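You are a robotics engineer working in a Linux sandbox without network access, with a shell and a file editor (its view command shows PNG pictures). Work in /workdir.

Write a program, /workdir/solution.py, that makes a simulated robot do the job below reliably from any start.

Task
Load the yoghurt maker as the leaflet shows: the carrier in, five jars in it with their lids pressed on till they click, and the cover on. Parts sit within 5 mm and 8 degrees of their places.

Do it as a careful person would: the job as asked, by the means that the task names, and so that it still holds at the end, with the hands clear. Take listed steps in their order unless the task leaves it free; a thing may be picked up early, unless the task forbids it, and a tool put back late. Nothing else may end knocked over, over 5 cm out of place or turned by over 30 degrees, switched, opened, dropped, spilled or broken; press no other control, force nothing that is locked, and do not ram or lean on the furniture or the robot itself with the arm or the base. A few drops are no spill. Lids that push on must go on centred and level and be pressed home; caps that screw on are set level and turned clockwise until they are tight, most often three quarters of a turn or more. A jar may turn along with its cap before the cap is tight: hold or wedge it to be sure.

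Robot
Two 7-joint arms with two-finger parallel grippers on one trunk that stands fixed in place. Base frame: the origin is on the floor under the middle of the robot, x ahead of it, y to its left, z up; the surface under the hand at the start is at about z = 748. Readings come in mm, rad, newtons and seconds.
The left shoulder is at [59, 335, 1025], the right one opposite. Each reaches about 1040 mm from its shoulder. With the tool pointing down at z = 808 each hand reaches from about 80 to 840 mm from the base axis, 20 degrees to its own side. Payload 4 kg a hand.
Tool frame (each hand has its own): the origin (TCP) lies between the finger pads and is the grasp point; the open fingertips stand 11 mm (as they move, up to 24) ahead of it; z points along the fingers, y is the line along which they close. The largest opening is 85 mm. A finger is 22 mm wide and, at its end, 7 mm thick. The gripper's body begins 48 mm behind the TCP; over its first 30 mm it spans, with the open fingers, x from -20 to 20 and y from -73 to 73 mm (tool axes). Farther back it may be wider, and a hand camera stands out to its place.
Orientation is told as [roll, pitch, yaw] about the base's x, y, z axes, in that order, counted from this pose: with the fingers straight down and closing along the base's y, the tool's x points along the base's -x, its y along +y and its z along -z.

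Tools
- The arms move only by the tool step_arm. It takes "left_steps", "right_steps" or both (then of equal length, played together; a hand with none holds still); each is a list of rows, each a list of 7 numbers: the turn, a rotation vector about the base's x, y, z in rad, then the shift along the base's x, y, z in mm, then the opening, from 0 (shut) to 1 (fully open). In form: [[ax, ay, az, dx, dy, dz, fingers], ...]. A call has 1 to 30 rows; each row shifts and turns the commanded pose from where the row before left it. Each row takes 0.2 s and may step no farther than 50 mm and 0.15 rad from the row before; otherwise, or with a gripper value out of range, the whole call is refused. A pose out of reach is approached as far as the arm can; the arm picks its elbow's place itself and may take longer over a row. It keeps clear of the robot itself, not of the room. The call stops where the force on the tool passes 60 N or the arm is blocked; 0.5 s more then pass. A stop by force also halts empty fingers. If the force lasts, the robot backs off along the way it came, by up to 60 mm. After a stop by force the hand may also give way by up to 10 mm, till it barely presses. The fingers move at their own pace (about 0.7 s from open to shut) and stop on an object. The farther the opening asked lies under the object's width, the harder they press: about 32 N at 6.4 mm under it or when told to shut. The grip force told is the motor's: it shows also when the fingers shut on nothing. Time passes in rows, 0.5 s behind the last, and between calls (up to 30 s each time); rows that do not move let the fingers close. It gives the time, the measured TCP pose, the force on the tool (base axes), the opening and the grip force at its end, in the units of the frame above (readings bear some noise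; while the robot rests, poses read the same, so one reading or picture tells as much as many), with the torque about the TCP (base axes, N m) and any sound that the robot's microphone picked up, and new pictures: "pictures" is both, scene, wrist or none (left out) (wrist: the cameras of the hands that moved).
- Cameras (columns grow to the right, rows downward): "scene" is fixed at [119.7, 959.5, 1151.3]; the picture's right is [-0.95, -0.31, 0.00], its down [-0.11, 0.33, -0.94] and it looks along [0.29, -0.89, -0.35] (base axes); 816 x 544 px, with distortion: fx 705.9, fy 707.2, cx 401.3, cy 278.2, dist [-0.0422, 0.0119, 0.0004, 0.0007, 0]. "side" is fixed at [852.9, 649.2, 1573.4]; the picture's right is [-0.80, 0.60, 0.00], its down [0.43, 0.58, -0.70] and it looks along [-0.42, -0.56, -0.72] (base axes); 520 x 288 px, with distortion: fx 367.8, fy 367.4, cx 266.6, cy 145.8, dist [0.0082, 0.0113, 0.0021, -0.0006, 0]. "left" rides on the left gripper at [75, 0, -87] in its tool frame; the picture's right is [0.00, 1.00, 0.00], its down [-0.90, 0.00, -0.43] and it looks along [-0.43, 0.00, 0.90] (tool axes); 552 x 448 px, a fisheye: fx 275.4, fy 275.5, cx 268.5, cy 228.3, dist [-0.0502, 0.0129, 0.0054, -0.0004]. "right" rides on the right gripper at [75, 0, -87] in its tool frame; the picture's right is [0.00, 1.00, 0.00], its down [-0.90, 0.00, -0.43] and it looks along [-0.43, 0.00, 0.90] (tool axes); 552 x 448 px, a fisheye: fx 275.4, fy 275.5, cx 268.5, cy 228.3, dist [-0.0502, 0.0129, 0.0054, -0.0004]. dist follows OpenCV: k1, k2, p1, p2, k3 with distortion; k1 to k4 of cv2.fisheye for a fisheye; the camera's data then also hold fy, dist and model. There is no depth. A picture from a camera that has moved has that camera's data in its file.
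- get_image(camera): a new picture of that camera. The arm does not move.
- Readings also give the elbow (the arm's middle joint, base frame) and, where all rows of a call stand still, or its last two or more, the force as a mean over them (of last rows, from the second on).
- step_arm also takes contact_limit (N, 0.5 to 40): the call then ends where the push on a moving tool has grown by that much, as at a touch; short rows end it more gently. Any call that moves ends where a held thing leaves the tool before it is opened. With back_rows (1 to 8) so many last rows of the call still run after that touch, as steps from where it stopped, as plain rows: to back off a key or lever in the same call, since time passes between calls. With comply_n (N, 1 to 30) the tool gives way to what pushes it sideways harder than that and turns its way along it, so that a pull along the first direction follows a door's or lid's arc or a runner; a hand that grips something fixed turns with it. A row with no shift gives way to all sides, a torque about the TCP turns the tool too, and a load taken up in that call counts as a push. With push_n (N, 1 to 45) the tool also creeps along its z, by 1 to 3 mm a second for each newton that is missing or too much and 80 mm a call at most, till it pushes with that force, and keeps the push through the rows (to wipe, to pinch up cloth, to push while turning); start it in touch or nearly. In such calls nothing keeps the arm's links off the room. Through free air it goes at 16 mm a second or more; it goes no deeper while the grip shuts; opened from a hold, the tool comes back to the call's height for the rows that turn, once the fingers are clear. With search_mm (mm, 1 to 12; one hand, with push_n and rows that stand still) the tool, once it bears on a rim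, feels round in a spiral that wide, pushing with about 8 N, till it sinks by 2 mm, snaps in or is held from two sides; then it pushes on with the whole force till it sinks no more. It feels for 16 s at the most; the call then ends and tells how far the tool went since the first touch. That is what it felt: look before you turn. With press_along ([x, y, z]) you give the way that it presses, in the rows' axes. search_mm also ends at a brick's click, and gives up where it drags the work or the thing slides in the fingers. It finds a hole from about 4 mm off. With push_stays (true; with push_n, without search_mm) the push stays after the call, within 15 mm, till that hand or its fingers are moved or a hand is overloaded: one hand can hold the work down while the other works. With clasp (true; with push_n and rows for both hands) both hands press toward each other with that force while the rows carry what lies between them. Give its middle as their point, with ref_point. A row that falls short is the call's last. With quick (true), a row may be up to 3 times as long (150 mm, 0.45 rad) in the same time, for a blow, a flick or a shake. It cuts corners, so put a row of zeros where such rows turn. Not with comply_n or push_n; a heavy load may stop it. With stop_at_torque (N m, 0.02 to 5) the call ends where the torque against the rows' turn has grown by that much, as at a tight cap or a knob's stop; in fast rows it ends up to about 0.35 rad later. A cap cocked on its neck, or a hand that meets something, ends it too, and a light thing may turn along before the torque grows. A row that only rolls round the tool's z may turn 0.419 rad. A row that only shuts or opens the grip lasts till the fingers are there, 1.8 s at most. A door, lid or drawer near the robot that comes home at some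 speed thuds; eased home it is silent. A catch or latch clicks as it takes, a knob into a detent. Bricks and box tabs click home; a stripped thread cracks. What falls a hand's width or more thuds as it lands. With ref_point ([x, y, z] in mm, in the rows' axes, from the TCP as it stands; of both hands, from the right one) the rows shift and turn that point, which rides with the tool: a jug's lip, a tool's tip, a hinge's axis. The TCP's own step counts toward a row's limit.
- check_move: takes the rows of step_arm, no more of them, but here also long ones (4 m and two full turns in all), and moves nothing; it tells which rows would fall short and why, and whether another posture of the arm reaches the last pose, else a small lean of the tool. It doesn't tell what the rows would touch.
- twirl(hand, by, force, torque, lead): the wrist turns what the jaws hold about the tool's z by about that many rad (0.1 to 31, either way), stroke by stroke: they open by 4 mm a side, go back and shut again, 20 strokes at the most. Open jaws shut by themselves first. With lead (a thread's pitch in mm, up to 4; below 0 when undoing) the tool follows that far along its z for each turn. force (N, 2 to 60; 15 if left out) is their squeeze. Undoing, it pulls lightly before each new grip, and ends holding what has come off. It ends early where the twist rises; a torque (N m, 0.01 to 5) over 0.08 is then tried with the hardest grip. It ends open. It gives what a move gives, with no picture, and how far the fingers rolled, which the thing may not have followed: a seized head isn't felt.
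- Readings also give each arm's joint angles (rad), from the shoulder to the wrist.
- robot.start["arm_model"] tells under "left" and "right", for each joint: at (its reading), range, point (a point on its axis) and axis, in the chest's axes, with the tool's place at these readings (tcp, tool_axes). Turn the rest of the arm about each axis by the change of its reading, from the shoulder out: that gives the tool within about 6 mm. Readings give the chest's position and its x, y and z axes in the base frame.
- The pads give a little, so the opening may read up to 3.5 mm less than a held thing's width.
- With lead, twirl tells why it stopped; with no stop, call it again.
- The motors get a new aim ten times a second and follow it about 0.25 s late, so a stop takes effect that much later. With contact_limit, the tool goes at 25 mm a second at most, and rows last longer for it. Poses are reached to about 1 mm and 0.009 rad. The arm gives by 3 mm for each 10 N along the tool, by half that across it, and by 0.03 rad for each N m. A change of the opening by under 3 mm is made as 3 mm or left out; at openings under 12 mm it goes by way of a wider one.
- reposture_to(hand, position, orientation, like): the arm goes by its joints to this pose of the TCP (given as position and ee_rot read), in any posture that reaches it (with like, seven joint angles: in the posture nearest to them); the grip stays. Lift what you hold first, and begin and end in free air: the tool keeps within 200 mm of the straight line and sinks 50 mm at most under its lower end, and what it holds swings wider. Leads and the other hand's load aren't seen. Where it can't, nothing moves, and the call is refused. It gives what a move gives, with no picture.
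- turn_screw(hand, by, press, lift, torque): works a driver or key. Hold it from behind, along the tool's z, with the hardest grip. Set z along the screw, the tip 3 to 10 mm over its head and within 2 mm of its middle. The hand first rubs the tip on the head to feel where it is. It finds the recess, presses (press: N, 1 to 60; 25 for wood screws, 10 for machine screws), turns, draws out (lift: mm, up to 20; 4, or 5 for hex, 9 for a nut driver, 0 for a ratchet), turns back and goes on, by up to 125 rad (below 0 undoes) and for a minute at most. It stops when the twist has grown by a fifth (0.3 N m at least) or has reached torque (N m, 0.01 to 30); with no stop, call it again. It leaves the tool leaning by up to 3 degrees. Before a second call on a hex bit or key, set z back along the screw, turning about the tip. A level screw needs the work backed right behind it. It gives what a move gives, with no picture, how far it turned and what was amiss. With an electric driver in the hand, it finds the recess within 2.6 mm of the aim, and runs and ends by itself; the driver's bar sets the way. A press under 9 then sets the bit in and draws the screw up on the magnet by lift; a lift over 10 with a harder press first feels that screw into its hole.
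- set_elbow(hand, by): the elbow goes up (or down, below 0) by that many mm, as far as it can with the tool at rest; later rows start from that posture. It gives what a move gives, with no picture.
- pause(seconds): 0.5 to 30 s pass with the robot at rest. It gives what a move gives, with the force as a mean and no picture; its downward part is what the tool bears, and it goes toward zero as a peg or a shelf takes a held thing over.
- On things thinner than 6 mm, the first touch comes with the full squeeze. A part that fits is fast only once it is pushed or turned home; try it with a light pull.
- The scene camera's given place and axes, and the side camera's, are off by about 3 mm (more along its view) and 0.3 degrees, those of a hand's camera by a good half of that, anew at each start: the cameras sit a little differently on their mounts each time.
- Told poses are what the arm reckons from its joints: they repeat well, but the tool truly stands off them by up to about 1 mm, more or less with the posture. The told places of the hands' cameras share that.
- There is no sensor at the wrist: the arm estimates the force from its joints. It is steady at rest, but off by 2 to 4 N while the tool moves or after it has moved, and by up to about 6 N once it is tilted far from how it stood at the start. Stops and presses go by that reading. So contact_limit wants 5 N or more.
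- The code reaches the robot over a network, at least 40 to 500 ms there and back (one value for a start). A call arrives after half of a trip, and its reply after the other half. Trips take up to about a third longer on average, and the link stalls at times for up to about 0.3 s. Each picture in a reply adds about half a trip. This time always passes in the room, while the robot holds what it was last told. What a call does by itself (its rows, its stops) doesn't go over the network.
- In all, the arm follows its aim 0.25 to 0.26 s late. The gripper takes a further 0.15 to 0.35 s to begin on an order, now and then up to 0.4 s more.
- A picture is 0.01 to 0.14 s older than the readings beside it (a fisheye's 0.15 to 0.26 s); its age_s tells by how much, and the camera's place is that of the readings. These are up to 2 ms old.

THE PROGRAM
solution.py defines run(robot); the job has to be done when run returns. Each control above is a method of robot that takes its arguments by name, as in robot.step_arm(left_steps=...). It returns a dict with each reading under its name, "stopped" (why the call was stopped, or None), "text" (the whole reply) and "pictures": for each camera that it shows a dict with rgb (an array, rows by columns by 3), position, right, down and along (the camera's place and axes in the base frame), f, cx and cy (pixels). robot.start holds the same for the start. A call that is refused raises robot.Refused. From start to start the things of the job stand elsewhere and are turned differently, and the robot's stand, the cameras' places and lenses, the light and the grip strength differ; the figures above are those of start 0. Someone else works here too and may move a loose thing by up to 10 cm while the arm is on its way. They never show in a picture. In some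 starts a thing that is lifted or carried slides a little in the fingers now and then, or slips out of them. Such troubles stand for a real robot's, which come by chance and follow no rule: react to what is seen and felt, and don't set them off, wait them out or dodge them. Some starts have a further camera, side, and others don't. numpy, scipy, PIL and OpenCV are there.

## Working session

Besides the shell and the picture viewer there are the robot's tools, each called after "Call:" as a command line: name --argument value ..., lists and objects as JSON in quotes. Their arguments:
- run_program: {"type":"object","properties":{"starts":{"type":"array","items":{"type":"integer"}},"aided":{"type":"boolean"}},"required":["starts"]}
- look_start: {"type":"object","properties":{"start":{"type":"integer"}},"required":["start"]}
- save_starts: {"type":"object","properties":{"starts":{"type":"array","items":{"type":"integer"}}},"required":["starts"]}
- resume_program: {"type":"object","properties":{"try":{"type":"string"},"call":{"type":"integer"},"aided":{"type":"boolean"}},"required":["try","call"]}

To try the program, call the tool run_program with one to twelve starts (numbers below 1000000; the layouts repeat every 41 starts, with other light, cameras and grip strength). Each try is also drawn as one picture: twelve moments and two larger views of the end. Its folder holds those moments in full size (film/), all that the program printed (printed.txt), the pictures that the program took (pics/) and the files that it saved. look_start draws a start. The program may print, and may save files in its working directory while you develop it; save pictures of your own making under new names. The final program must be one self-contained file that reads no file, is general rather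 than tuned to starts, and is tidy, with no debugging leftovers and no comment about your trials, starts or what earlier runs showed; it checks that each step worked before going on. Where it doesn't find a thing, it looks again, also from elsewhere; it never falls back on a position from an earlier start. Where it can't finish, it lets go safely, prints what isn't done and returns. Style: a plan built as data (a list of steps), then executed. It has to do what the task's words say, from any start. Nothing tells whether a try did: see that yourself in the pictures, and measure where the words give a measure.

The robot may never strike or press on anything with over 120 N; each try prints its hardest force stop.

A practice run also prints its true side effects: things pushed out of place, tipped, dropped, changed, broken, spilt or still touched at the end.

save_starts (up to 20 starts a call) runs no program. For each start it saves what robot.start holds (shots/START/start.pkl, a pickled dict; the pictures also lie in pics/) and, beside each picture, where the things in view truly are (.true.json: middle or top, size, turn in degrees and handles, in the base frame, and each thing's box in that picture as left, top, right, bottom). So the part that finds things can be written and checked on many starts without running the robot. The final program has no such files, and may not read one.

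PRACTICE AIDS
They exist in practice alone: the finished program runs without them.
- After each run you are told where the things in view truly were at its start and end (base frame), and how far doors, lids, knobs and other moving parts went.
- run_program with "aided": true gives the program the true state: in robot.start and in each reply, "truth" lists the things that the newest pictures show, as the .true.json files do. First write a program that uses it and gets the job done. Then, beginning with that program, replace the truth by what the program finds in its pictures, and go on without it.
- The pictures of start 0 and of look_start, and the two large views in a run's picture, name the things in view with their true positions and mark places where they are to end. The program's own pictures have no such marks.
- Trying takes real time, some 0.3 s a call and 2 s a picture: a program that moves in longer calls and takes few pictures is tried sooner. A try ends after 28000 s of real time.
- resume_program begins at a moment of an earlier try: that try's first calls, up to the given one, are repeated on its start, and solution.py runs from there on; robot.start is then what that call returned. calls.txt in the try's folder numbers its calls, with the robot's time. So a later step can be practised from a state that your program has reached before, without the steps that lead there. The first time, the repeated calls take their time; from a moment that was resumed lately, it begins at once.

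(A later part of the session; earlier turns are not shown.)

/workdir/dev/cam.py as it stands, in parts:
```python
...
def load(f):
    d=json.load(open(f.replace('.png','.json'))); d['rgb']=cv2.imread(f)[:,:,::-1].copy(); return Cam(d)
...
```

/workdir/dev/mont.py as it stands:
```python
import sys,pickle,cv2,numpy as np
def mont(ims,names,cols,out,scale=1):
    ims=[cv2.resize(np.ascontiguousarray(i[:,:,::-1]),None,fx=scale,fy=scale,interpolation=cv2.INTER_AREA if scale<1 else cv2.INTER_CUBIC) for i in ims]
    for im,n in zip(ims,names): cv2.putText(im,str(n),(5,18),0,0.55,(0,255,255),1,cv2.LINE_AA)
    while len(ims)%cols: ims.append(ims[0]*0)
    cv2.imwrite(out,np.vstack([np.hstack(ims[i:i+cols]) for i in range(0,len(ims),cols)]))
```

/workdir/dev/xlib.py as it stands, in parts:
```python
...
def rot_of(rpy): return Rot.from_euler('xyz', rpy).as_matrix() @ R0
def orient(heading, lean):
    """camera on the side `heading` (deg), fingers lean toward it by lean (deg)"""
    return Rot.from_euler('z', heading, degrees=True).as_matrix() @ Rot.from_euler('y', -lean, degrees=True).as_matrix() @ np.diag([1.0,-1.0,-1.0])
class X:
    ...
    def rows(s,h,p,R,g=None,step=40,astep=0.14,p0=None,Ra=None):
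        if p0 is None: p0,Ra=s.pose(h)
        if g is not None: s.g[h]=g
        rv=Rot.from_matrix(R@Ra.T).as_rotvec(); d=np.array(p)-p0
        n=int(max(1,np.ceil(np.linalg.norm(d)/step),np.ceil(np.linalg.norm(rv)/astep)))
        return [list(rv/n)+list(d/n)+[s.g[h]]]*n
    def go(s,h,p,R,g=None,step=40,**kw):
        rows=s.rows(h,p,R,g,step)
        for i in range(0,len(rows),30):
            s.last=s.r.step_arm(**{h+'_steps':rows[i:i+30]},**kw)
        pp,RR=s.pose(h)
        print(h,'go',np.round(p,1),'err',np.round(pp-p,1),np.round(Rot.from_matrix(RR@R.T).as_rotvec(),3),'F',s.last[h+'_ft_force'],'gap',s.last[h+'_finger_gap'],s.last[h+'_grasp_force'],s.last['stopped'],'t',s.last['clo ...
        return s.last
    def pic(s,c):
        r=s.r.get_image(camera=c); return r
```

```bash
cd /workdir; df -h . | tail -1; du -sh runs shots; ls -ld --time-style=full-iso runs/*; python3 - <<'E'
import pickle,numpy as np,sys
sys.path.insert(0,'dev')
from xlib import rot_of
np.set_printoptions(precision=3,suppress=True,linewidth=200)
for s in (0,1,2,3,4,5,17,30,41,42,50):
    st=pickle.load(open(f'shots/{s}/start.pkl','rb'))
    for h in ('left','right'):
        p=st['pictures'][h]; R=rot_of(st[h+'_ee_rot']); P=np.array(st['arm_model'][h]['point'])
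        print(s,h,R.T@(p['position']-st[h+'_position']),R.T@p['along'],p['f'],p['cx'],p['cy'],p['dist'],p['rgb'].shape,P[1],round(np.linalg.norm(P[3]-P[1]),1),round(np.linalg.norm(P[5]-P[3]),1),round(np.linalg.norm(P[5]-st['arm_model'][h]['tcp']),1),list(st['pictures']) if h=='left' else '')
L=pickle.load(open('runs/006_start26/log.pkl','rb'))
for i,l in enumerate(L[:38]):
    print(i,l[0],[t['centre'][:2] for t in l[3] if t['name'].endswith('jar') and t['centre'][0]<430 and t['centre'][1]<150],end='; ')
E
python3 - <<'E'
import sys; sys.path.insert(0,'/workdir/dev')
import os; os.chdir('/workdir')
from mont import *
S=[6,9,13,17,19,28,31,32,33,36,38,39]
mont([pickle.load(open(f'shots/{s}/start.pkl','rb'))['pictures']['left']['rgb'] for s in S],S,4,'v/a.png',0.85)
E
```

```text
/dev/vda        252G  1.7G   80G   3% /
116M	runs
214M	shots
drwxr-xr-x 3 agent agent 4096 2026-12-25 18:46:42.147824034 +0000 runs/004_start9
drwxr-xr-x 4 agent agent 4096 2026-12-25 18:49:22.943830816 +0000 runs/005_start0
drwxr-xr-x 4 agent agent 4096 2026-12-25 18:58:08.691852991 +0000 runs/006_start26
drwxr-xr-x 4 agent agent 4096 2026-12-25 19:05:44.595872220 +0000 runs/007_start26
0 left [ 74.325   0.388 -87.748] [-0.431  0.     0.902] 275.4 268.5 228.3 [-0.05   0.013  0.005 -0.   ] (448, 552, 3) [ 58.9 335.3   0. ] 420.8 314.5 309.5 ['scene', 'right', 'left', 'side']
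0 right [ 75.3  -0.3 -86.5] [-0.431 -0.     0.902] 275.4 268.5 228.3 [-0.05   0.013  0.005 -0.   ] (448, 552, 3) [  58.2 -335.1    0. ] 420.8 314.4 309.5 
1 left [ 75.5   0.6 -87.9] [-0.429  0.001  0.903] 275.4 268.5 228.3 [-0.05   0.013  0.005 -0.   ] (448, 552, 3) [ 59.1 335.3   0. ] 420.8 314.5 309.5 ['scene', 'right', 'left', 'side']
1 right [ 74.8   0.1 -87. ] [-0.43   0.001  0.903] 275.4 268.5 228.3 [-0.05   0.013  0.005 -0.   ] (448, 552, 3) [  61.4 -335.2    0. ] 420.7 314.4 309.5 
2 left [ 75.723   0.476 -88.152] [-0.43   0.001  0.903] 275.4 268.5 228.3 [-0.05   0.013  0.005 -0.   ] (448, 552, 3) [ 59.8 335.4   0. ] 420.8 314.4 309.5 ['scene', 'right', 'left', 'side']
2 right [ 74.7     0.123 -86.9  ] [-0.43   0.001  0.903] 275.4 268.5 228.3 [-0.05   0.013  0.005 -0.   ] (448, 552, 3) [  57.4 -334.7    0. ] 420.8 314.4 309.5 
3 left [ 73.8  -0.4 -88.2] [-0.431 -0.001  0.902] 275.4 268.5 228.3 [-0.05   0.013  0.005 -0.   ] (448, 552, 3) [ 58.1 335.    0. ] 420.7 314.4 309.5 ['scene', 'right', 'left', 'side']
3 right [ 75.526  -0.251 -86.751] [-0.431 -0.001  0.902] 275.4 268.5 228.3 [-0.05   0.013  0.005 -0.   ] (448, 552, 3) [  60.8 -335.3    0. ] 420.8 314.5 309.5 
4 left [ 74.698   0.949 -88.   ] [-0.43  -0.001  0.903] 275.4 268.5 228.3 [-0.05   0.013  0.005 -0.   ] (448, 552, 3) [ 56.1 333.7   0. ] 420.9 314.5 309.5 ['scene', 'right', 'left', 'side']
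4 right [ 74.9   -0.05 -87.  ] [-0.431 -0.001  0.902] 275.4 268.5 228.3 [-0.05   0.013  0.005 -0.   ] (448, 552, 3) [  60.6 -335.3    0. ] 420.7 314.5 309.5 
5 left [ 75.701  -0.273 -87.701] [-0.431 -0.     0.903] 275.4 268.5 228.3 [-0.05   0.013  0.005 -0.   ] (448, 552, 3) [ 60.6 335.3   0. ] 420.8 314.4 309.5 ['scene', 'right', 'left', 'side']
5 right [ 75.226   0.152 -86.951] [-0.43   0.001  0.903] 275.4 268.5 228.3 [-0.05   0.013  0.005 -0.   ] (448, 552, 3) [  57.3 -334.6    0. ] 420.9 314.4 309.5 
17 left [ 74.1   0.  -87.8] [-0.429  0.001  0.903] 275.4 268.5 228.3 [-0.05   0.013  0.005 -0.   ] (448, 552, 3) [ 62. 335.   0.] 420.8 314.4 309.5 ['scene', 'right', 'left', 'side']
17 right [ 74.926  -0.25  -87.15 ] [-0.429  0.001  0.903] 275.4 268.5 228.3 [-0.05   0.013  0.005 -0.   ] (448, 552, 3) [  62.1 -334.9    0. ] 420.8 314.4 309.5 
30 left [ 73.9  -0.6 -87.9] [-0.43   0.     0.903] 275.4 268.5 228.3 [-0.05   0.013  0.005 -0.   ] (448, 552, 3) [ 60.2 335.4   0. ] 420.8 314.4 309.5 ['scene', 'right', 'left', 'side']
30 right [ 75.326   0.051 -86.951] [-0.429  0.001  0.903] 275.4 268.5 228.3 [-0.05   0.013  0.005 -0.   ] (448, 552, 3) [  63.8 -333.8    0. ] 420.8 314.4 309.5 
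41 left [ 74.424  -0.724 -88.151] [-0.428 -0.001  0.904] 275.4 268.5 228.3 [-0.05   0.013  0.005 -0.   ] (448, 552, 3) [ 60.  335.4   0. ] 420.8 314.4 309.5 ['scene', 'right', 'left', 'side']
41 right [ 75.4  -0.1 -87. ] [-0.429 -0.001  0.903] 275.4 268.5 228.3 [-0.05   0.013  0.005 -0.   ] (448, 552, 3) [  59.1 -335.3    0. ] 420.8 314.4 309.5 
42 left [ 75.476   0.824 -87.951] [-0.431  0.     0.902] 275.4 268.5 228.3 [-0.05   0.013  0.005 -0.   ] (448, 552, 3) [ 56.7 334.2   0. ] 420.8 314.4 309.5 ['scene', 'right', 'left', 'side']
42 right [ 75.   -0.1 -87. ] [-0.431  0.001  0.902] 275.4 268.5 228.3 [-0.05   0.013  0.005 -0.   ] (448, 552, 3) [  60.  -335.4    0. ] 420.7 314.5 309.5 
50 left [ 74.123   0.8   -88.348] [-0.429  0.001  0.903] 275.4 268.5 228.3 [-0.05   0.013  0.005 -0.   ] (448, 552, 3) [ 59.2 335.3   0. ] 420.7 314.5 309.5 ['scene', 'right', 'left', 'side']
50 right [ 75.026  -0.35  -87.35 ] [-0.428  0.001  0.904] 275.4 268.5 228.3 [-0.05   0.013  0.005 -0.   ] (448, 552, 3) [  60.3 -335.4    0. ] 420.8 314.5 309.5 
0 carrier pre [[423.0, 135.0], [424.0, 52.0]]; 1 carrier at [[423.0, 135.0], [424.0, 52.0]]; 2 carrier grip [[423.0, 135.0], [424.0, 52.0]]; 3 carrier up [[423.0, 135.0], [424.0, 52.0]]; 4 carrier over [[423.0, 135.0], [424.0, 52.0]]; 5 carrier down [[423.0, 135.0], [424.0, 52.0]]; 6 carrier in [[423.0, 135.0], [424.0, 52.0]]; 7 jar pre [[423.0, 135.0], [424.0, 52.0]]; 8 jar at [[423.0, 135.0], [424.0, 52.0]]; 9 jar up [[423.0, 135.0], [424.0, 52.0]]; 10 jar high [[423.0, 135.0], [424.0, 52.0]]; 11 jar over [[423.0, 135.0], [424.0, 52.0]]; 12 jar down [[423.0, 135.0], [424.0, 52.0]]; 13 jar in [[423.0, 135.0], [424.0, 52.0]]; 14 jar pre [[423.0, 135.0], [424.0, 52.0]]; 15 jar at [[423.0, 135.0], [424.0, 52.0]]; 16 jar up [[423.0, 135.0], [424.0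, 52.0]]; 17 jar high [[423.0, 135.0], [424.0, 52.0]]; 18 jar over [[423.0, 135.0], [424.0, 52.0]]; 19 jar down [[423.0, 135.0], [424.0, 52.0]]; 20 jar in [[423.0, 135.0], [424.0, 52.0]]; 21 jar pre [[423.0, 135.0], [424.0, 52.0]]; 22 jar at [[423.0, 135.0], [424.0, 52.0]]; 23 jar up [[423.0, 135.0], [424.0, 52.0]]; 24 jar high [[423.0, 135.0], [424.0, 52.0]]; 25 jar over [[423.0, 135.0], [424.0, 52.0]]; 26 jar down [[423.0, 135.0], [424.0, 52.0]]; 27 jar in [[423.0, 135.0], [424.0, 52.0]]; 28 jar pre [[423.0, 135.0], [424.0, 52.0]]; 29 jar at [[423.0, 135.0], [424.0, 52.0]]; 30 jar up [[423.0, 134.0], [424.0, 52.0]]; 31 jar high [[424.0, 52.0]]; 32 jar over [[424.0, 52.0]]; 33 jar down [[424.0, 52.0]]; 34 jar in [[424.0, 52.0]]; 35 jar pre [[417.0, 118.0]]; 36 jar at [[415.0, 139.0]]; 37 jar up [[415.0, 139.0]]; 
```

View /workdir/v/a.png

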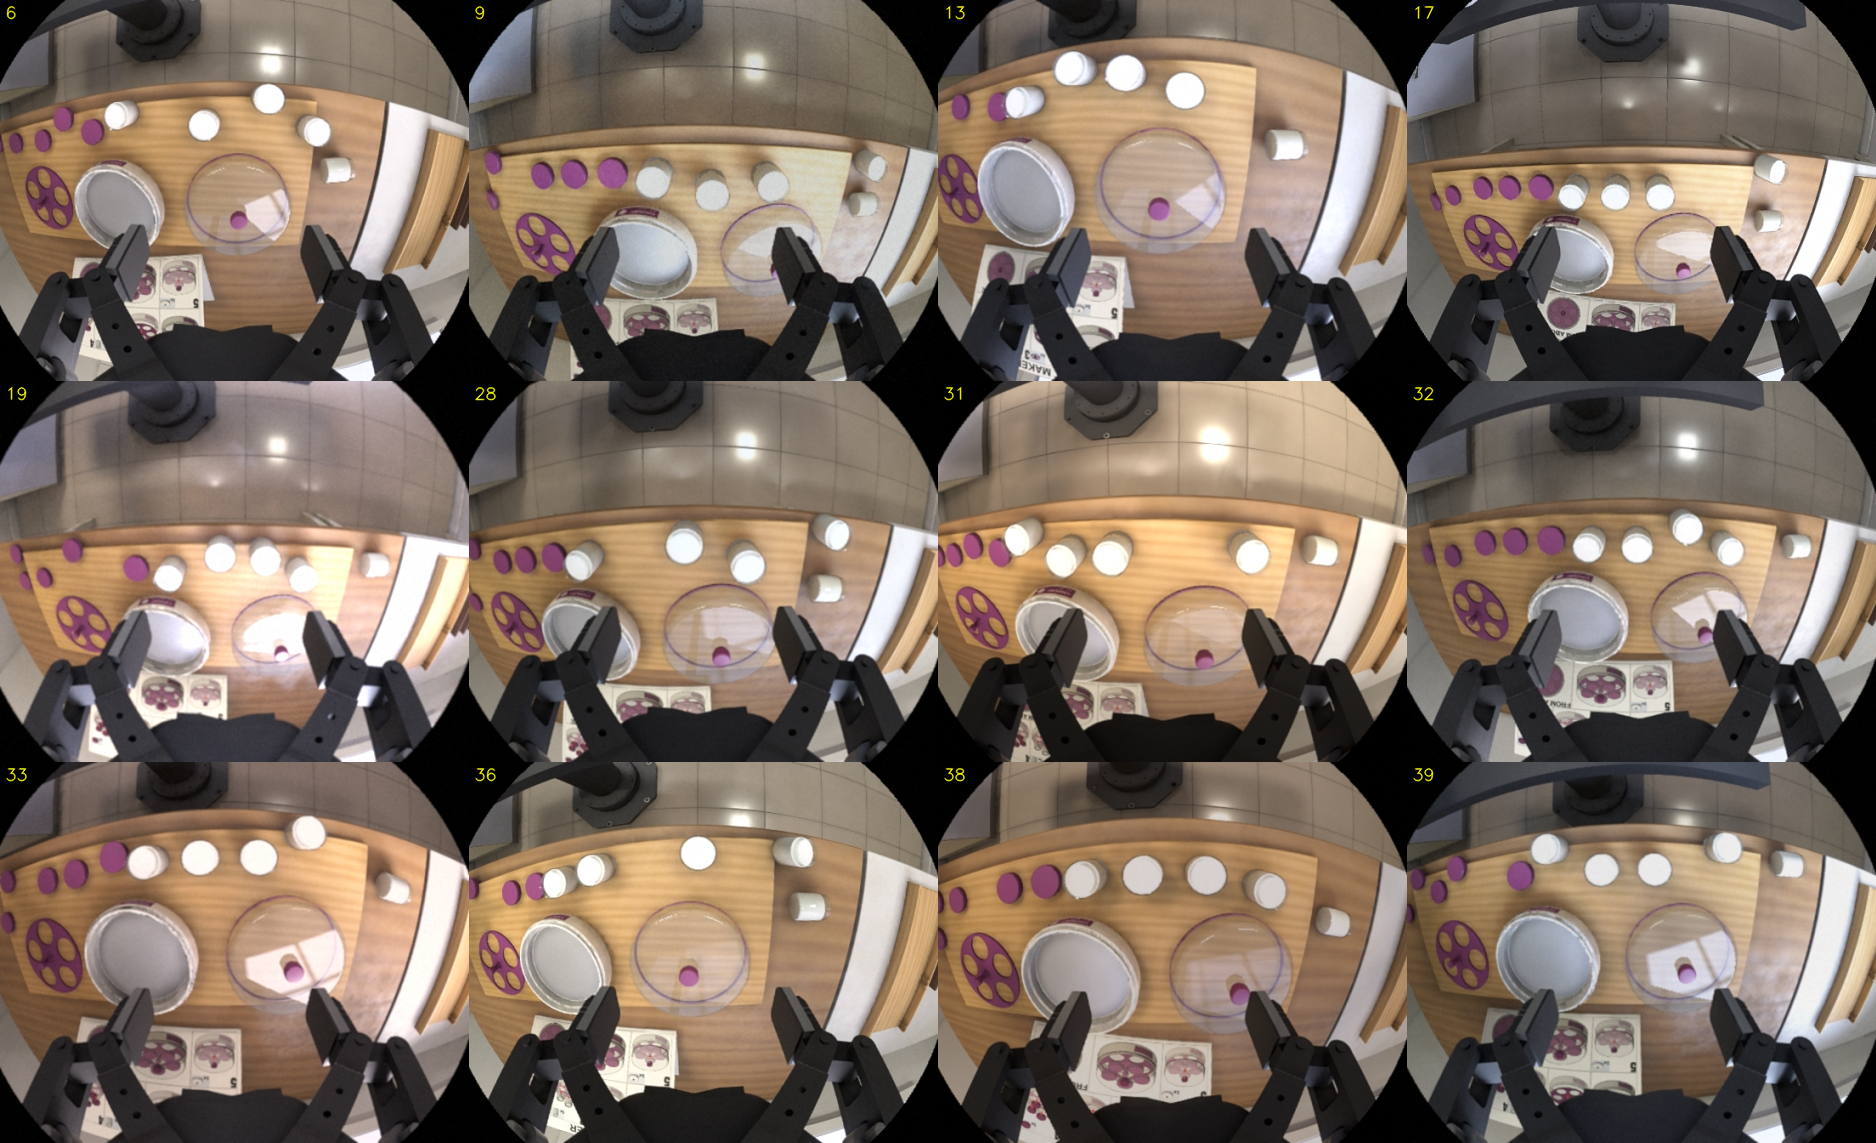

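```bash
cd /workdir; python3 - <<'E'
import pickle,numpy as np,sys
sys.path.insert(0,'dev')
from xlib import rot_of
np.set_printoptions(precision=2,suppress=True,linewidth=200)
L=pickle.load(open('runs/006_start26/log.pkl','rb'))
for l in L[::5]:
    h=l[1]; p=l[2]; r=l[4]; R=rot_of(r[h+'_ee_rot'])
    print(l[0],h,R.T@(p['position']-r[h+'_position']),1000*R.T@p['along'],1000*R.T@p['right'],p['age_s'])
E
cat > dev/rec.py <<'E'
class Recorder:
    def __init__(s, robot):
        s._r = robot; s.start = robot.start; s.Refused = robot.Refused; s.log = []; s.note = ''; s.n = 0
        s.state = {k: v for k, v in robot.start.items() if k not in ('pictures', 'truth', 'arm_model', 'text')}
        s._pics(robot.start, 'start')
    def _pics(s, r, note):
        for c, p in (r.get('pictures') or {}).items():
            s.log.append(dict(cam=c, pic={k: v for k, v in p.items() if k != 'rgb'}, state=dict(s.state), truth=r.get('truth'), note=note))
    def __getattr__(s, name):
        f = getattr(s._r, name)
        def call(*a, **k):
            r = f(*a, **k); s.n += 1
            if 'left_position' in r:
                s.state = {k: v for k, v in r.items() if k not in ('pictures', 'truth', 'text')}
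            s._pics(r, s.note)
            return r
        return call
    def dump(s):
        import pickle
        pickle.dump(s.log, open('log.pkl', 'wb'))
E
cat > dev/e4.py <<'E'
def run(robot):
    robot=Recorder(robot); x=X(robot); Z=np.array([0,0,1.])
    g=lambda n:[t for t in T if t['name'].endswith(n)]
    def both(pl,Rl,pr,Rr,n=None):
        a=x.rows('left',pl,Rl); b=x.rows('right',pr,Rr); n=max(len(a),len(b))
        a=[list(np.array(a[0][:6])*len(a)/n)+[1]]*n+[[0]*6+[1]]; b=[list(np.array(b[0][:6])*len(b)/n)+[1]]*n+[[0]*6+[1]]
        x.last=robot.step_arm(left_steps=a,right_steps=b)
        print(x.last['left_position'],x.last['right_position'],x.last['left_joint angles'],x.last['right_joint angles'],x.last['stopped'])
    both([450,300,1050],orient(-90,0),[450,-300,1050],orient(90,0))
    T={}
    robot.note='survey'
    for i,(px,yl,yr) in enumerate([(380,160,-440),(380,480,-120),(600,480,-120),(600,160,-440)]):
        both([px,yl,1040],orient(0,12),[px,yr,1040],orient(0,12))
        for h in ('left','right'):
            for t in x.pic(h)['truth']: T[(t['name'],tuple(np.round(np.array(t['centre'])/20)))]=t
    T=list(T.values())
    both([450,450,1030],orient(0,0),[450,-450,1030],orient(0,0))
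    S={'left':np.array([59,335.]),'right':np.array([59,-335.])}
    for h,n in (('left','jar'),('right','lid')):
        todo=[t for t in g(n) if t['tilt']>0 or t['foot_top_z'][0]<755]
        for t in todo[:2]:
            c=np.array(t['centre'],float); d=c[:2]-S[h]; hd=np.degrees(np.arctan2(d[1],d[0]))
            robot.note=n+' close'
            for dh,lean,off in ((0,5,(0,-60)),(0,5,(0,60)),(0,5,(70,0))):
                R=orient(hd+dh,lean); o=orient(hd,0)@np.array([off[0],off[1],0])
                x.go(h,[c[0]+o[0],c[1]+o[1],885],R); x.last=robot.step_arm(**{h+'_steps':[[0]*6+[1]]}); x.pic(h)
        x.go(h,[450,450*np.sign(S[h][1]),1030],orient(0,0))
    robot.dump()
E
cat dev/xlib.py dev/rec.py dev/e4.py > solution.py
```

```text
carrier pre right [ 74.08   0.53 -86.88] [-430.3     0.86  902.65] [  -0.31 1000.02   -1.09] 0.202
carrier down right [ 74.51  -0.29 -87.23] [-429.84    1.    902.94] [  1.3  999.99  -0.44] 0.211
jar high left [ 75.78   0.55 -88.23] [-428.7    2.   903.5] [   1.21 1000.06   -1.63] 0.209
jar at left [ 75.64  -0.13 -87.96] [-429.39   -0.1   903.06] [  1.56 999.98   0.87] 0.205
jar in left [ 76.24   0.18 -87.54] [-430.7     0.65  902.51] [  2.05 999.94   0.13] 0.194
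jar over left [ 76.19   0.38 -87.77] [-430.56    1.68  902.56] [  0.96 999.98  -1.47] 0.213
jar up left [ 75.86   0.13 -87.59] [-428.37    1.66  903.67] [  2.08 999.98  -0.96] 0.187
jar pre left [ 76.69   0.16 -87.57] [-430.94    1.18  902.32] [  2.05 999.95  -0.33] 0.193
jar down left [ 76.11   0.41 -88.09] [-430.48    0.36  902.61] [   1.69 1000.03    0.41] 0.192
lid high right [ 74.69  -0.43 -87.85] [-427.53    1.84  903.97] [   2.73 1000.02   -0.72] 0.197
lid pre right [ 74.81   0.12 -86.99] [-432.32   -1.4   901.69] [   0.06 1000.      1.6 ] 0.218
lid touch right [ 75.02  -0.31 -86.94] [-430.57    1.23  902.62] [   1.77 1000.01   -0.63] 0.195
lid up right [ 74.79   0.13 -86.38] [-431.91   -0.76  901.91] [   0.82 1000.03    1.26] 0.2
lid in right [ 75.04  -0.32 -86.99] [-429.46    0.87  903.13] [   1.48 1000.04   -0.24] 0.202
lid over right [ 74.52  -0.24 -86.86] [-430.53    0.32  902.53] [   0.72 1000.03   -0.05] 0.21
lid at right [ 75.    -0.06 -87.15] [-431.4     0.33  902.19] [   2.66 1000.      0.89] 0.204
lid down right [ 74.65  -0.22 -86.99] [-431.01    0.97  902.41] [   1.33 1000.03   -0.37] 0.203
cover high left [ 76.16   0.83 -87.93] [-429.73    3.04  902.95] [   1.42 1000.04   -2.66] 0.186
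```

Call:
run_program --starts '[44,50,58,60,70,76,77,78,80,81,57,64]' --aided true

```text
start 44: the program ran to its end; ended at 42 s after 43 calls; force stops 0; side effects: none; picture: runs/008_start44/film.png
truly, at the start (base frame, mm): yoghurt maker base middle [670.0, 11.0, 789.0], turned 89.0 degrees; jar carrier middle [645.0, -215.0, 785.0], turned -90.0 degrees; yoghurt jar middle [494.0, 502.0, 782.0], turned 64.0 degrees; yoghurt jar middle [429.0, 355.0, 794.0], turned 35.0 degrees; yoghurt jar middle [520.0, 367.0, 794.0], turned 98.0 degrees; yoghurt jar middle [443.0, 170.0, 794.0], turned -173.0 degrees; yoghurt jar middle [664.0, 211.0, 794.0], turned 7.0 degrees; maker cover middle [683.0, 382.0, 801.0], turned -4.0 degrees; yoghurt lid middle [483.0, 254.0, 767.0], turned 13.0 degrees; yoghurt lid middle [468.0, -85.0, 767.0], turned -90.0 degrees; yoghurt lid middle [567.0, -388.0, 765.0], turned -167.0 degrees; yoghurt lid middle [436.0, -415.0, 755.0], turned 175.0 degrees; yoghurt lid middle [459.0, -279.0, 767.0], turned -150.0 degrees; bamboo board middle [590.0, 40.0, 754.0], turned -90.0 degrees
truly, at the end (base frame, mm): yoghurt maker base middle [670.0, 11.0, 789.0], turned 89.0 degrees; jar carrier middle [645.0, -215.0, 785.0], turned -90.0 degrees; yoghurt jar middle [494.0, 502.0, 782.0], turned 64.0 degrees; yoghurt jar middle [429.0, 355.0, 794.0], turned 35.0 degrees; yoghurt jar middle [520.0, 367.0, 794.0], turned 98.0 degrees; yoghurt jar middle [443.0, 170.0, 794.0], turned -173.0 degrees; yoghurt jar middle [664.0, 211.0, 794.0], turned 7.0 degrees; maker cover middle [683.0, 382.0, 801.0], turned -4.0 degrees; yoghurt lid middle [483.0, 254.0, 767.0], turned 13.0 degrees; yoghurt lid middle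 [468.0, -85.0, 767.0], turned -90.0 degrees; yoghurt lid middle [567.0, -388.0, 765.0], turned -167.0 degrees; yoghurt lid middle [436.0, -415.0, 755.0], turned 175.0 degrees; yoghurt lid middle [459.0, -279.0, 767.0], turned -150.0 degrees
[450.7, 300.0, 1050.9] [449.9, -300.0, 1049.5] [-0.646, 0.356, -1.0, 1.583, 0.305, 1.374, 1.182] [-0.286, 0.239, -0.457, 1.602, 0.108, 1.326, 1.382] None
[379.6, 159.4, 1039.7] [380.7, -440.5, 1039.8] [-0.246, 0.068, -0.874, 1.861, 0.201, 1.073, -0.705] [-0.557, -0.042, -0.138, 1.944, -0.105, 1.045, 0.461] None
[379.1, 480.9, 1039.7] [379.0, -119.4, 1040.3] [-0.7, 0.002, -0.159, 1.902, -0.124, 1.059, 0.592] [0.012, 0.129, -0.757, 1.803, 0.264, 1.103, -0.859] None
[600.1, 479.3, 1039.6] [600.4, -120.6, 1039.9] [-0.424, 0.478, -0.194, 1.285, 0.038, 1.183, 0.248] [0.058, 0.609, -0.677, 1.18, 0.501, 1.309, -0.703] None
[600.3, 160.4, 1040.4] [600.2, -439.2, 1039.6] [0.22, 0.496, -0.204, 1.255, 0.19, 1.21, -0.443] [-0.651, 0.545, -0.733, 1.307, 0.368, 1.215, -0.063] None
[449.5, 450.7, 1030.2] [450.1, -450.1, 1030.2] [-0.382, 0.265, -0.101, 1.604, 0.026, 1.279, 0.279] [-0.864, 0.349, -0.773, 1.592, 0.246, 1.299, 0.058] None
left go [472.5 558.  885. ] err [ 0.2 -0.3 -0.3] [-0.003 -0.003  0.003] F [-1.0, -0.2, -1.7] gap 85.0 0.1 None t 18.6
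left go [515.5 446.  885. ] err [0.5 0.2 0. ] [0.009 0.002 0.002] F [-1.0, -1.1, -0.8] gap 85.0 0.1 None t 20.7
left go [559.3 527.1 885. ] err [-0.1  1.  -0.6] [-0.004  0.004 -0.   ] F [0.9, -0.3, -1.2] gap 85.0 0.2 None t 22.8
left go [ 450.  450. 1030.] err [-0.2 -0.3  0.1] [ 0.002  0.002 -0.002] F [0.4, -0.3, 0.8] gap 85.0 0.0 None t 25.4
right go [ 573.2 -328.3  885. ] err [ 0.1 -0.3 -0.1] [ 0.003 -0.    -0.002] F [-0.5, 0.2, 3.0] gap 85.0 0.0 None t 27.9
right go [ 560.8 -447.7  885. ] err [-0.5 -0.1  0.1] [ 0.005 -0.    -0.002] F [-0.6, -1.0, 3.8] gap 85.0 0.0 None t 30.9
right go [ 636.6 -395.3  885. ] err [0.3 0.2 0.5] [0.    0.003 0.004] F [0.9, -0.1, 3.2] gap 85.0 0.1 None t 33.1
right go [ 448.5 -356.3  885. ] err [-0.4  0.3  0.1] [-0.006 -0.003  0.001] F [-0.3, 0.0, 2.8] gap 85.0 0.1 None t 35.7
right go [ 423.5 -473.7  885. ] err [-0.5  0.1  0.1] [-0.    -0.002 -0.003] F [-0.2, -0.1, 1.8] gap 85.0 0.1 None t 38.1
right go [ 504.5 -429.5  885. ] err [ 0.4 -0.4 -0.1] [-0.002  0.001 -0.006] F [-1.3, 2.0, 2.7] gap 85.0 0.0 None t 40.2
right go [ 450. -450. 1030.] err [-0.3  0.1  0.1] [ 0.004 -0.005  0.004] F [0.2, 0.7, 2.8] gap 85.0 0.0 None t 42.4

start 50: the program ran to its end; ended at 55 s after 43 calls; force stops 0; side effects: none; picture: runs/008_start50/film.png
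truly, at the start (base frame, mm): yoghurt maker base middle [740.0, 90.0, 789.0], turned -90.0 degrees; jar carrier middle [759.0, -190.0, 785.0], turned -92.0 degrees; yoghurt jar middle [630.0, 569.0, 774.0], turned 3.0 degrees; yoghurt jar middle [574.0, 319.0, 794.0], turned 3.0 degrees; yoghurt jar middle [537.0, 552.0, 782.0], turned -76.0 degrees; yoghurt jar middle [590.0, 222.0, 794.0], turned 98.0 degrees; yoghurt jar middle [568.0, 130.0, 794.0], turned -90.0 degrees; maker cover middle [740.0, 355.0, 801.0], turned -90.0 degrees; yoghurt lid middle [568.0, 48.0, 767.0], turned -90.0 degrees; yoghurt lid middle [568.0, -35.0, 767.0], turned -90.0 degrees; yoghurt lid middle [568.0, -118.0, 767.0], turned -90.0 degrees; yoghurt lid middle [528.0, -281.0, 767.0], turned -96.0 degrees; yoghurt lid middle [628.0, -337.0, 765.0], turned 10.0 degrees
truly, at the end (base frame, mm): yoghurt maker base middle [740.0, 90.0, 789.0], turned -90.0 degrees; jar carrier middle [759.0, -190.0, 785.0], turned -92.0 degrees; yoghurt jar middle [630.0, 569.0, 774.0], turned 3.0 degrees; yoghurt jar middle [574.0, 319.0, 794.0], turned 3.0 degrees; yoghurt jar middle [537.0, 552.0, 782.0], turned -76.0 degrees; yoghurt jar middle [590.0, 222.0, 794.0], turned 98.0 degrees; yoghurt jar middle [568.0, 130.0, 794.0], turned -90.0 degrees; maker cover middle [740.0, 355.0, 801.0], turned -90.0 degrees; yoghurt lid middle [568.0, 48.0, 767.0], turned -90.0 degrees; yoghurt lid middle [568.0, -35.0, 767.0], turned -90.0 degrees; yoghurt lid middle [568.0, -118.0, 767.0], turned -90.0 degrees; yoghurt lid middle [528.0, -281.0, 767.0], turned -96.0 degrees; yoghurt lid middle [628.0, -337.0, 765.0], turned 10.0 degrees
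[449.5, 299.4, 1049.9] [450.5, -300.5, 1049.9] [-0.141, 0.223, -0.271, 1.602, 0.058, 1.328, 1.438] [-0.096, 0.218, -0.211, 1.604, 0.045, 1.326, 1.449] None
[380.3, 160.1, 1040.8] [379.7, -439.3, 1040.7] [0.239, 0.037, -0.356, 1.866, 0.148, 1.073, -0.66] [-0.337, -0.049, 0.07, 1.95, -0.093, 1.051, 0.445] None
[379.8, 480.8, 1039.6] [379.6, -120.0, 1039.5] [-0.237, -0.009, 0.3, 1.913, -0.12, 1.061, 0.586] [0.18, 0.108, -0.557, 1.808, 0.22, 1.093, -0.813] None
[600.5, 479.7, 1040.3] [599.1, -119.9, 1040.4] [-0.157, 0.469, 0.243, 1.292, -0.192, 1.203, 0.422] [0.161, 0.564, -0.468, 1.19, 0.367, 1.269, -0.62] None
[599.0, 159.8, 1040.0] [600.5, -440.6, 1040.0] [0.473, 0.482, 0.222, 1.272, -0.049, 1.196, -0.274] [-0.515, 0.489, -0.473, 1.312, 0.208, 1.182, 0.049] None
[449.8, 450.1, 1031.1] [449.7, -449.8, 1030.4] [-0.054, 0.255, 0.321, 1.62, -0.084, 1.276, 0.389] [-0.677, 0.297, -0.501, 1.597, 0.148, 1.283, 0.15] None
left go [607.2 624.5 885. ] err [-0.   0.8 -1.2] [-0.008  0.002  0.   ] F [0.6, 1.2, -1.0] gap 85.0 0.0 None t 21.6
left go [652.8 513.5 885. ] err [-0.4  1.3 -0.4] [-0.003  0.002 -0.002] F [0.4, 0.4, 0.2] gap 85.0 0.0 None t 24.9
left go [694.8 595.5 885. ] err [ 0.4 -0.9 -1.1] [-0.005  0.004 -0.002] F [1.1, -0.1, -1.0] gap 85.0 0.0 None t 28.2
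left go [512.2 606.6 885. ] err [ 0.3  0.1 -0.6] [0.005 0.    0.004] F [0.5, 0.0, 0.7] gap 85.0 0.2 None t 32.0
left go [561.8 497.4 885. ] err [0.2 1.1 1.3] [ 0.003 -0.001  0.005] F [0.2, -0.4, -1.3] gap 85.0 0.0 None t 35.2
left go [600.7 580.9 885. ] err [ 0.3 -0.  -0.4] [-0.007  0.003 -0.004] F [0.2, 0.3, -1.0] gap 85.0 0.0 None t 38.5
left go [ 450.  450. 1030.] err [-0.4 -0.2 -0.3] [-0.002 -0.005 -0.001] F [0.5, -0.1, -0.8] gap 85.0 0.0 None t 42.1
right go [ 628.2 -277.   885. ] err [-0.  -1.   0.7] [ 0.  0. -0.] F [0.8, -0.3, -1.5] gap 85.0 0.0 None t 45.2
right go [ 627.8 -397.   885. ] err [-0.7 -0.3  0.7] [0.003 0.001 0.002] F [1.2, -1.3, -1.5] gap 85.0 0.2 None t 48.6
right go [ 698.  -337.2  885. ] err [ 0.8  0.  -0.8] [-0.002  0.003 -0.   ] F [0.4, -0.4, 0.4] gap 85.0 0.1 None t 51.1
right go [ 450. -450. 1030.] err [-0.8  0.   0. ] [-0.002 -0.009 -0.   ] F [3.4, -0.2, -1.6] gap 85.0 0.1 None t 54.6

start 58: the program ran to its end; ended at 43 s after 43 calls; force stops 0; side effects: none; picture: runs/008_start58/film.png
truly, at the start (base frame, mm): yoghurt maker base middle [741.0, -98.0, 789.0], turned -90.0 degrees; jar carrier middle [746.0, -353.0, 785.0], turned -90.0 degrees; yoghurt jar middle [517.0, 349.0, 787.0], turned 115.0 degrees; yoghurt jar middle [654.0, 388.0, 774.0], turned -1.0 degrees; yoghurt jar middle [569.0, 108.0, 794.0], turned -90.0 degrees; yoghurt jar middle [569.0, 25.0, 794.0], turned -90.0 degrees; yoghurt jar middle [569.0, -58.0, 794.0], turned -90.0 degrees; maker cover middle [741.0, 167.0, 801.0], turned -90.0 degrees; yoghurt lid middle [569.0, -140.0, 767.0], turned -90.0 degrees; yoghurt lid middle [569.0, -223.0, 767.0], turned -90.0 degrees; yoghurt lid middle [569.0, -306.0, 767.0], turned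 -90.0 degrees; yoghurt lid middle [589.0, -431.0, 767.0], turned -72.0 degrees; yoghurt lid middle [612.0, -532.0, 764.0], turned 17.0 degrees; bamboo board middle [691.0, -98.0, 754.0], turned -90.0 degrees
truly, at the end (base frame, mm): yoghurt maker base middle [741.0, -98.0, 789.0], turned -90.0 degrees; jar carrier middle [746.0, -353.0, 785.0], turned -90.0 degrees; yoghurt jar middle [587.0, 385.0, 782.0], turned -173.0 degrees; yoghurt jar middle [654.0, 388.0, 774.0], turned -1.0 degrees; yoghurt jar middle [569.0, 108.0, 794.0], turned -90.0 degrees; yoghurt jar middle [569.0, 25.0, 794.0], turned -90.0 degrees; yoghurt jar middle [569.0, -58.0, 794.0], turned -90.0 degrees; maker cover middle [741.0, 167.0, 801.0], turned -90.0 degrees; yoghurt lid middle [569.0, -140.0, 767.0], turned -90.0 degrees; yoghurt lid middle [569.0, -223.0, 767.0], turned -90.0 degrees; yoghurt lid middle [569.0, -306.0, 767.0], turned -90.0 degrees; yoghurt lid middle [589.0, -431.0, 767.0], turned -72.0 degrees; yoghurt lid middle [612.0, -532.0, 764.0], turned 17.0 degrees
[449.1, 299.8, 1051.1] [450.1, -299.6, 1050.6] [0.038, 0.208, -0.047, 1.607, 0.014, 1.328, 1.484] [-0.576, 0.318, -0.88, 1.588, 0.251, 1.356, 1.236] None
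[380.0, 158.8, 1040.0] [380.5, -440.7, 1039.9] [0.415, 0.03, -0.18, 1.876, 0.143, 1.065, -0.651] [-0.958, -0.038, -0.515, 1.937, -0.129, 1.047, 0.494] None
[379.6, 480.6, 1040.4] [379.4, -119.7, 1039.2] [-0.056, -0.019, 0.478, 1.92, -0.113, 1.056, 0.583] [-0.274, 0.218, -1.14, 1.794, 0.391, 1.143, -0.99] None
[600.2, 480.0, 1038.7] [600.1, -120.1, 1039.3] [-0.03, 0.485, 0.463, 1.304, -0.314, 1.216, 0.508] [-0.033, 0.674, -0.906, 1.178, 0.661, 1.367, -0.803] None
[599.8, 159.2, 1039.8] [600.3, -439.5, 1040.9] [0.585, 0.497, 0.415, 1.271, -0.159, 1.21, -0.194] [-0.782, 0.644, -1.047, 1.3, 0.592, 1.288, -0.218] None
[450.4, 450.3, 1030.2] [449.4, -450.8, 1031.1] [0.106, 0.272, 0.536, 1.625, -0.145, 1.283, 0.452] [-1.052, 0.469, -1.133, 1.587, 0.436, 1.361, -0.124] None
left go [515.2 409.  885. ] err [ 0.3 -0.2 -0.3] [-0.002  0.007 -0.004] F [-0.5, -1.0, 0.9] gap 85.1 0.0 None t 19.4
left go [518.8 289.  885. ] err [-0.1 -0.  -0.2] [ 0.003  0.002 -0.002] F [-1.3, 0.6, -0.2] gap 85.1 0.2 None t 21.5
left go [587.  351.1 885. ] err [ 0.7 -0.4 -0.1] [-0.002  0.001  0.005] F [1.0, -1.1, 0.1] gap 85.1 0.1 None t 23.6
left go [648.7 447.8 885. ] err [0.3 0.1 0.2] [-0.     0.     0.002] F [0.5, 0.5, 1.7] gap 85.1 0.1 None t 25.9
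left go [659.3 328.2 885. ] err [0.2 0.2 0.4] [ 0.004 -0.001 -0.005] F [0.9, -0.4, 0.8] gap 85.1 0.0 None t 28.1
left go [723.7 394.2 885. ] err [ 0.5 -0.5 -0.6] [-0.     0.002 -0.   ] F [-0.6, 0.2, 0.1] gap 85.1 0.0 None t 30.2
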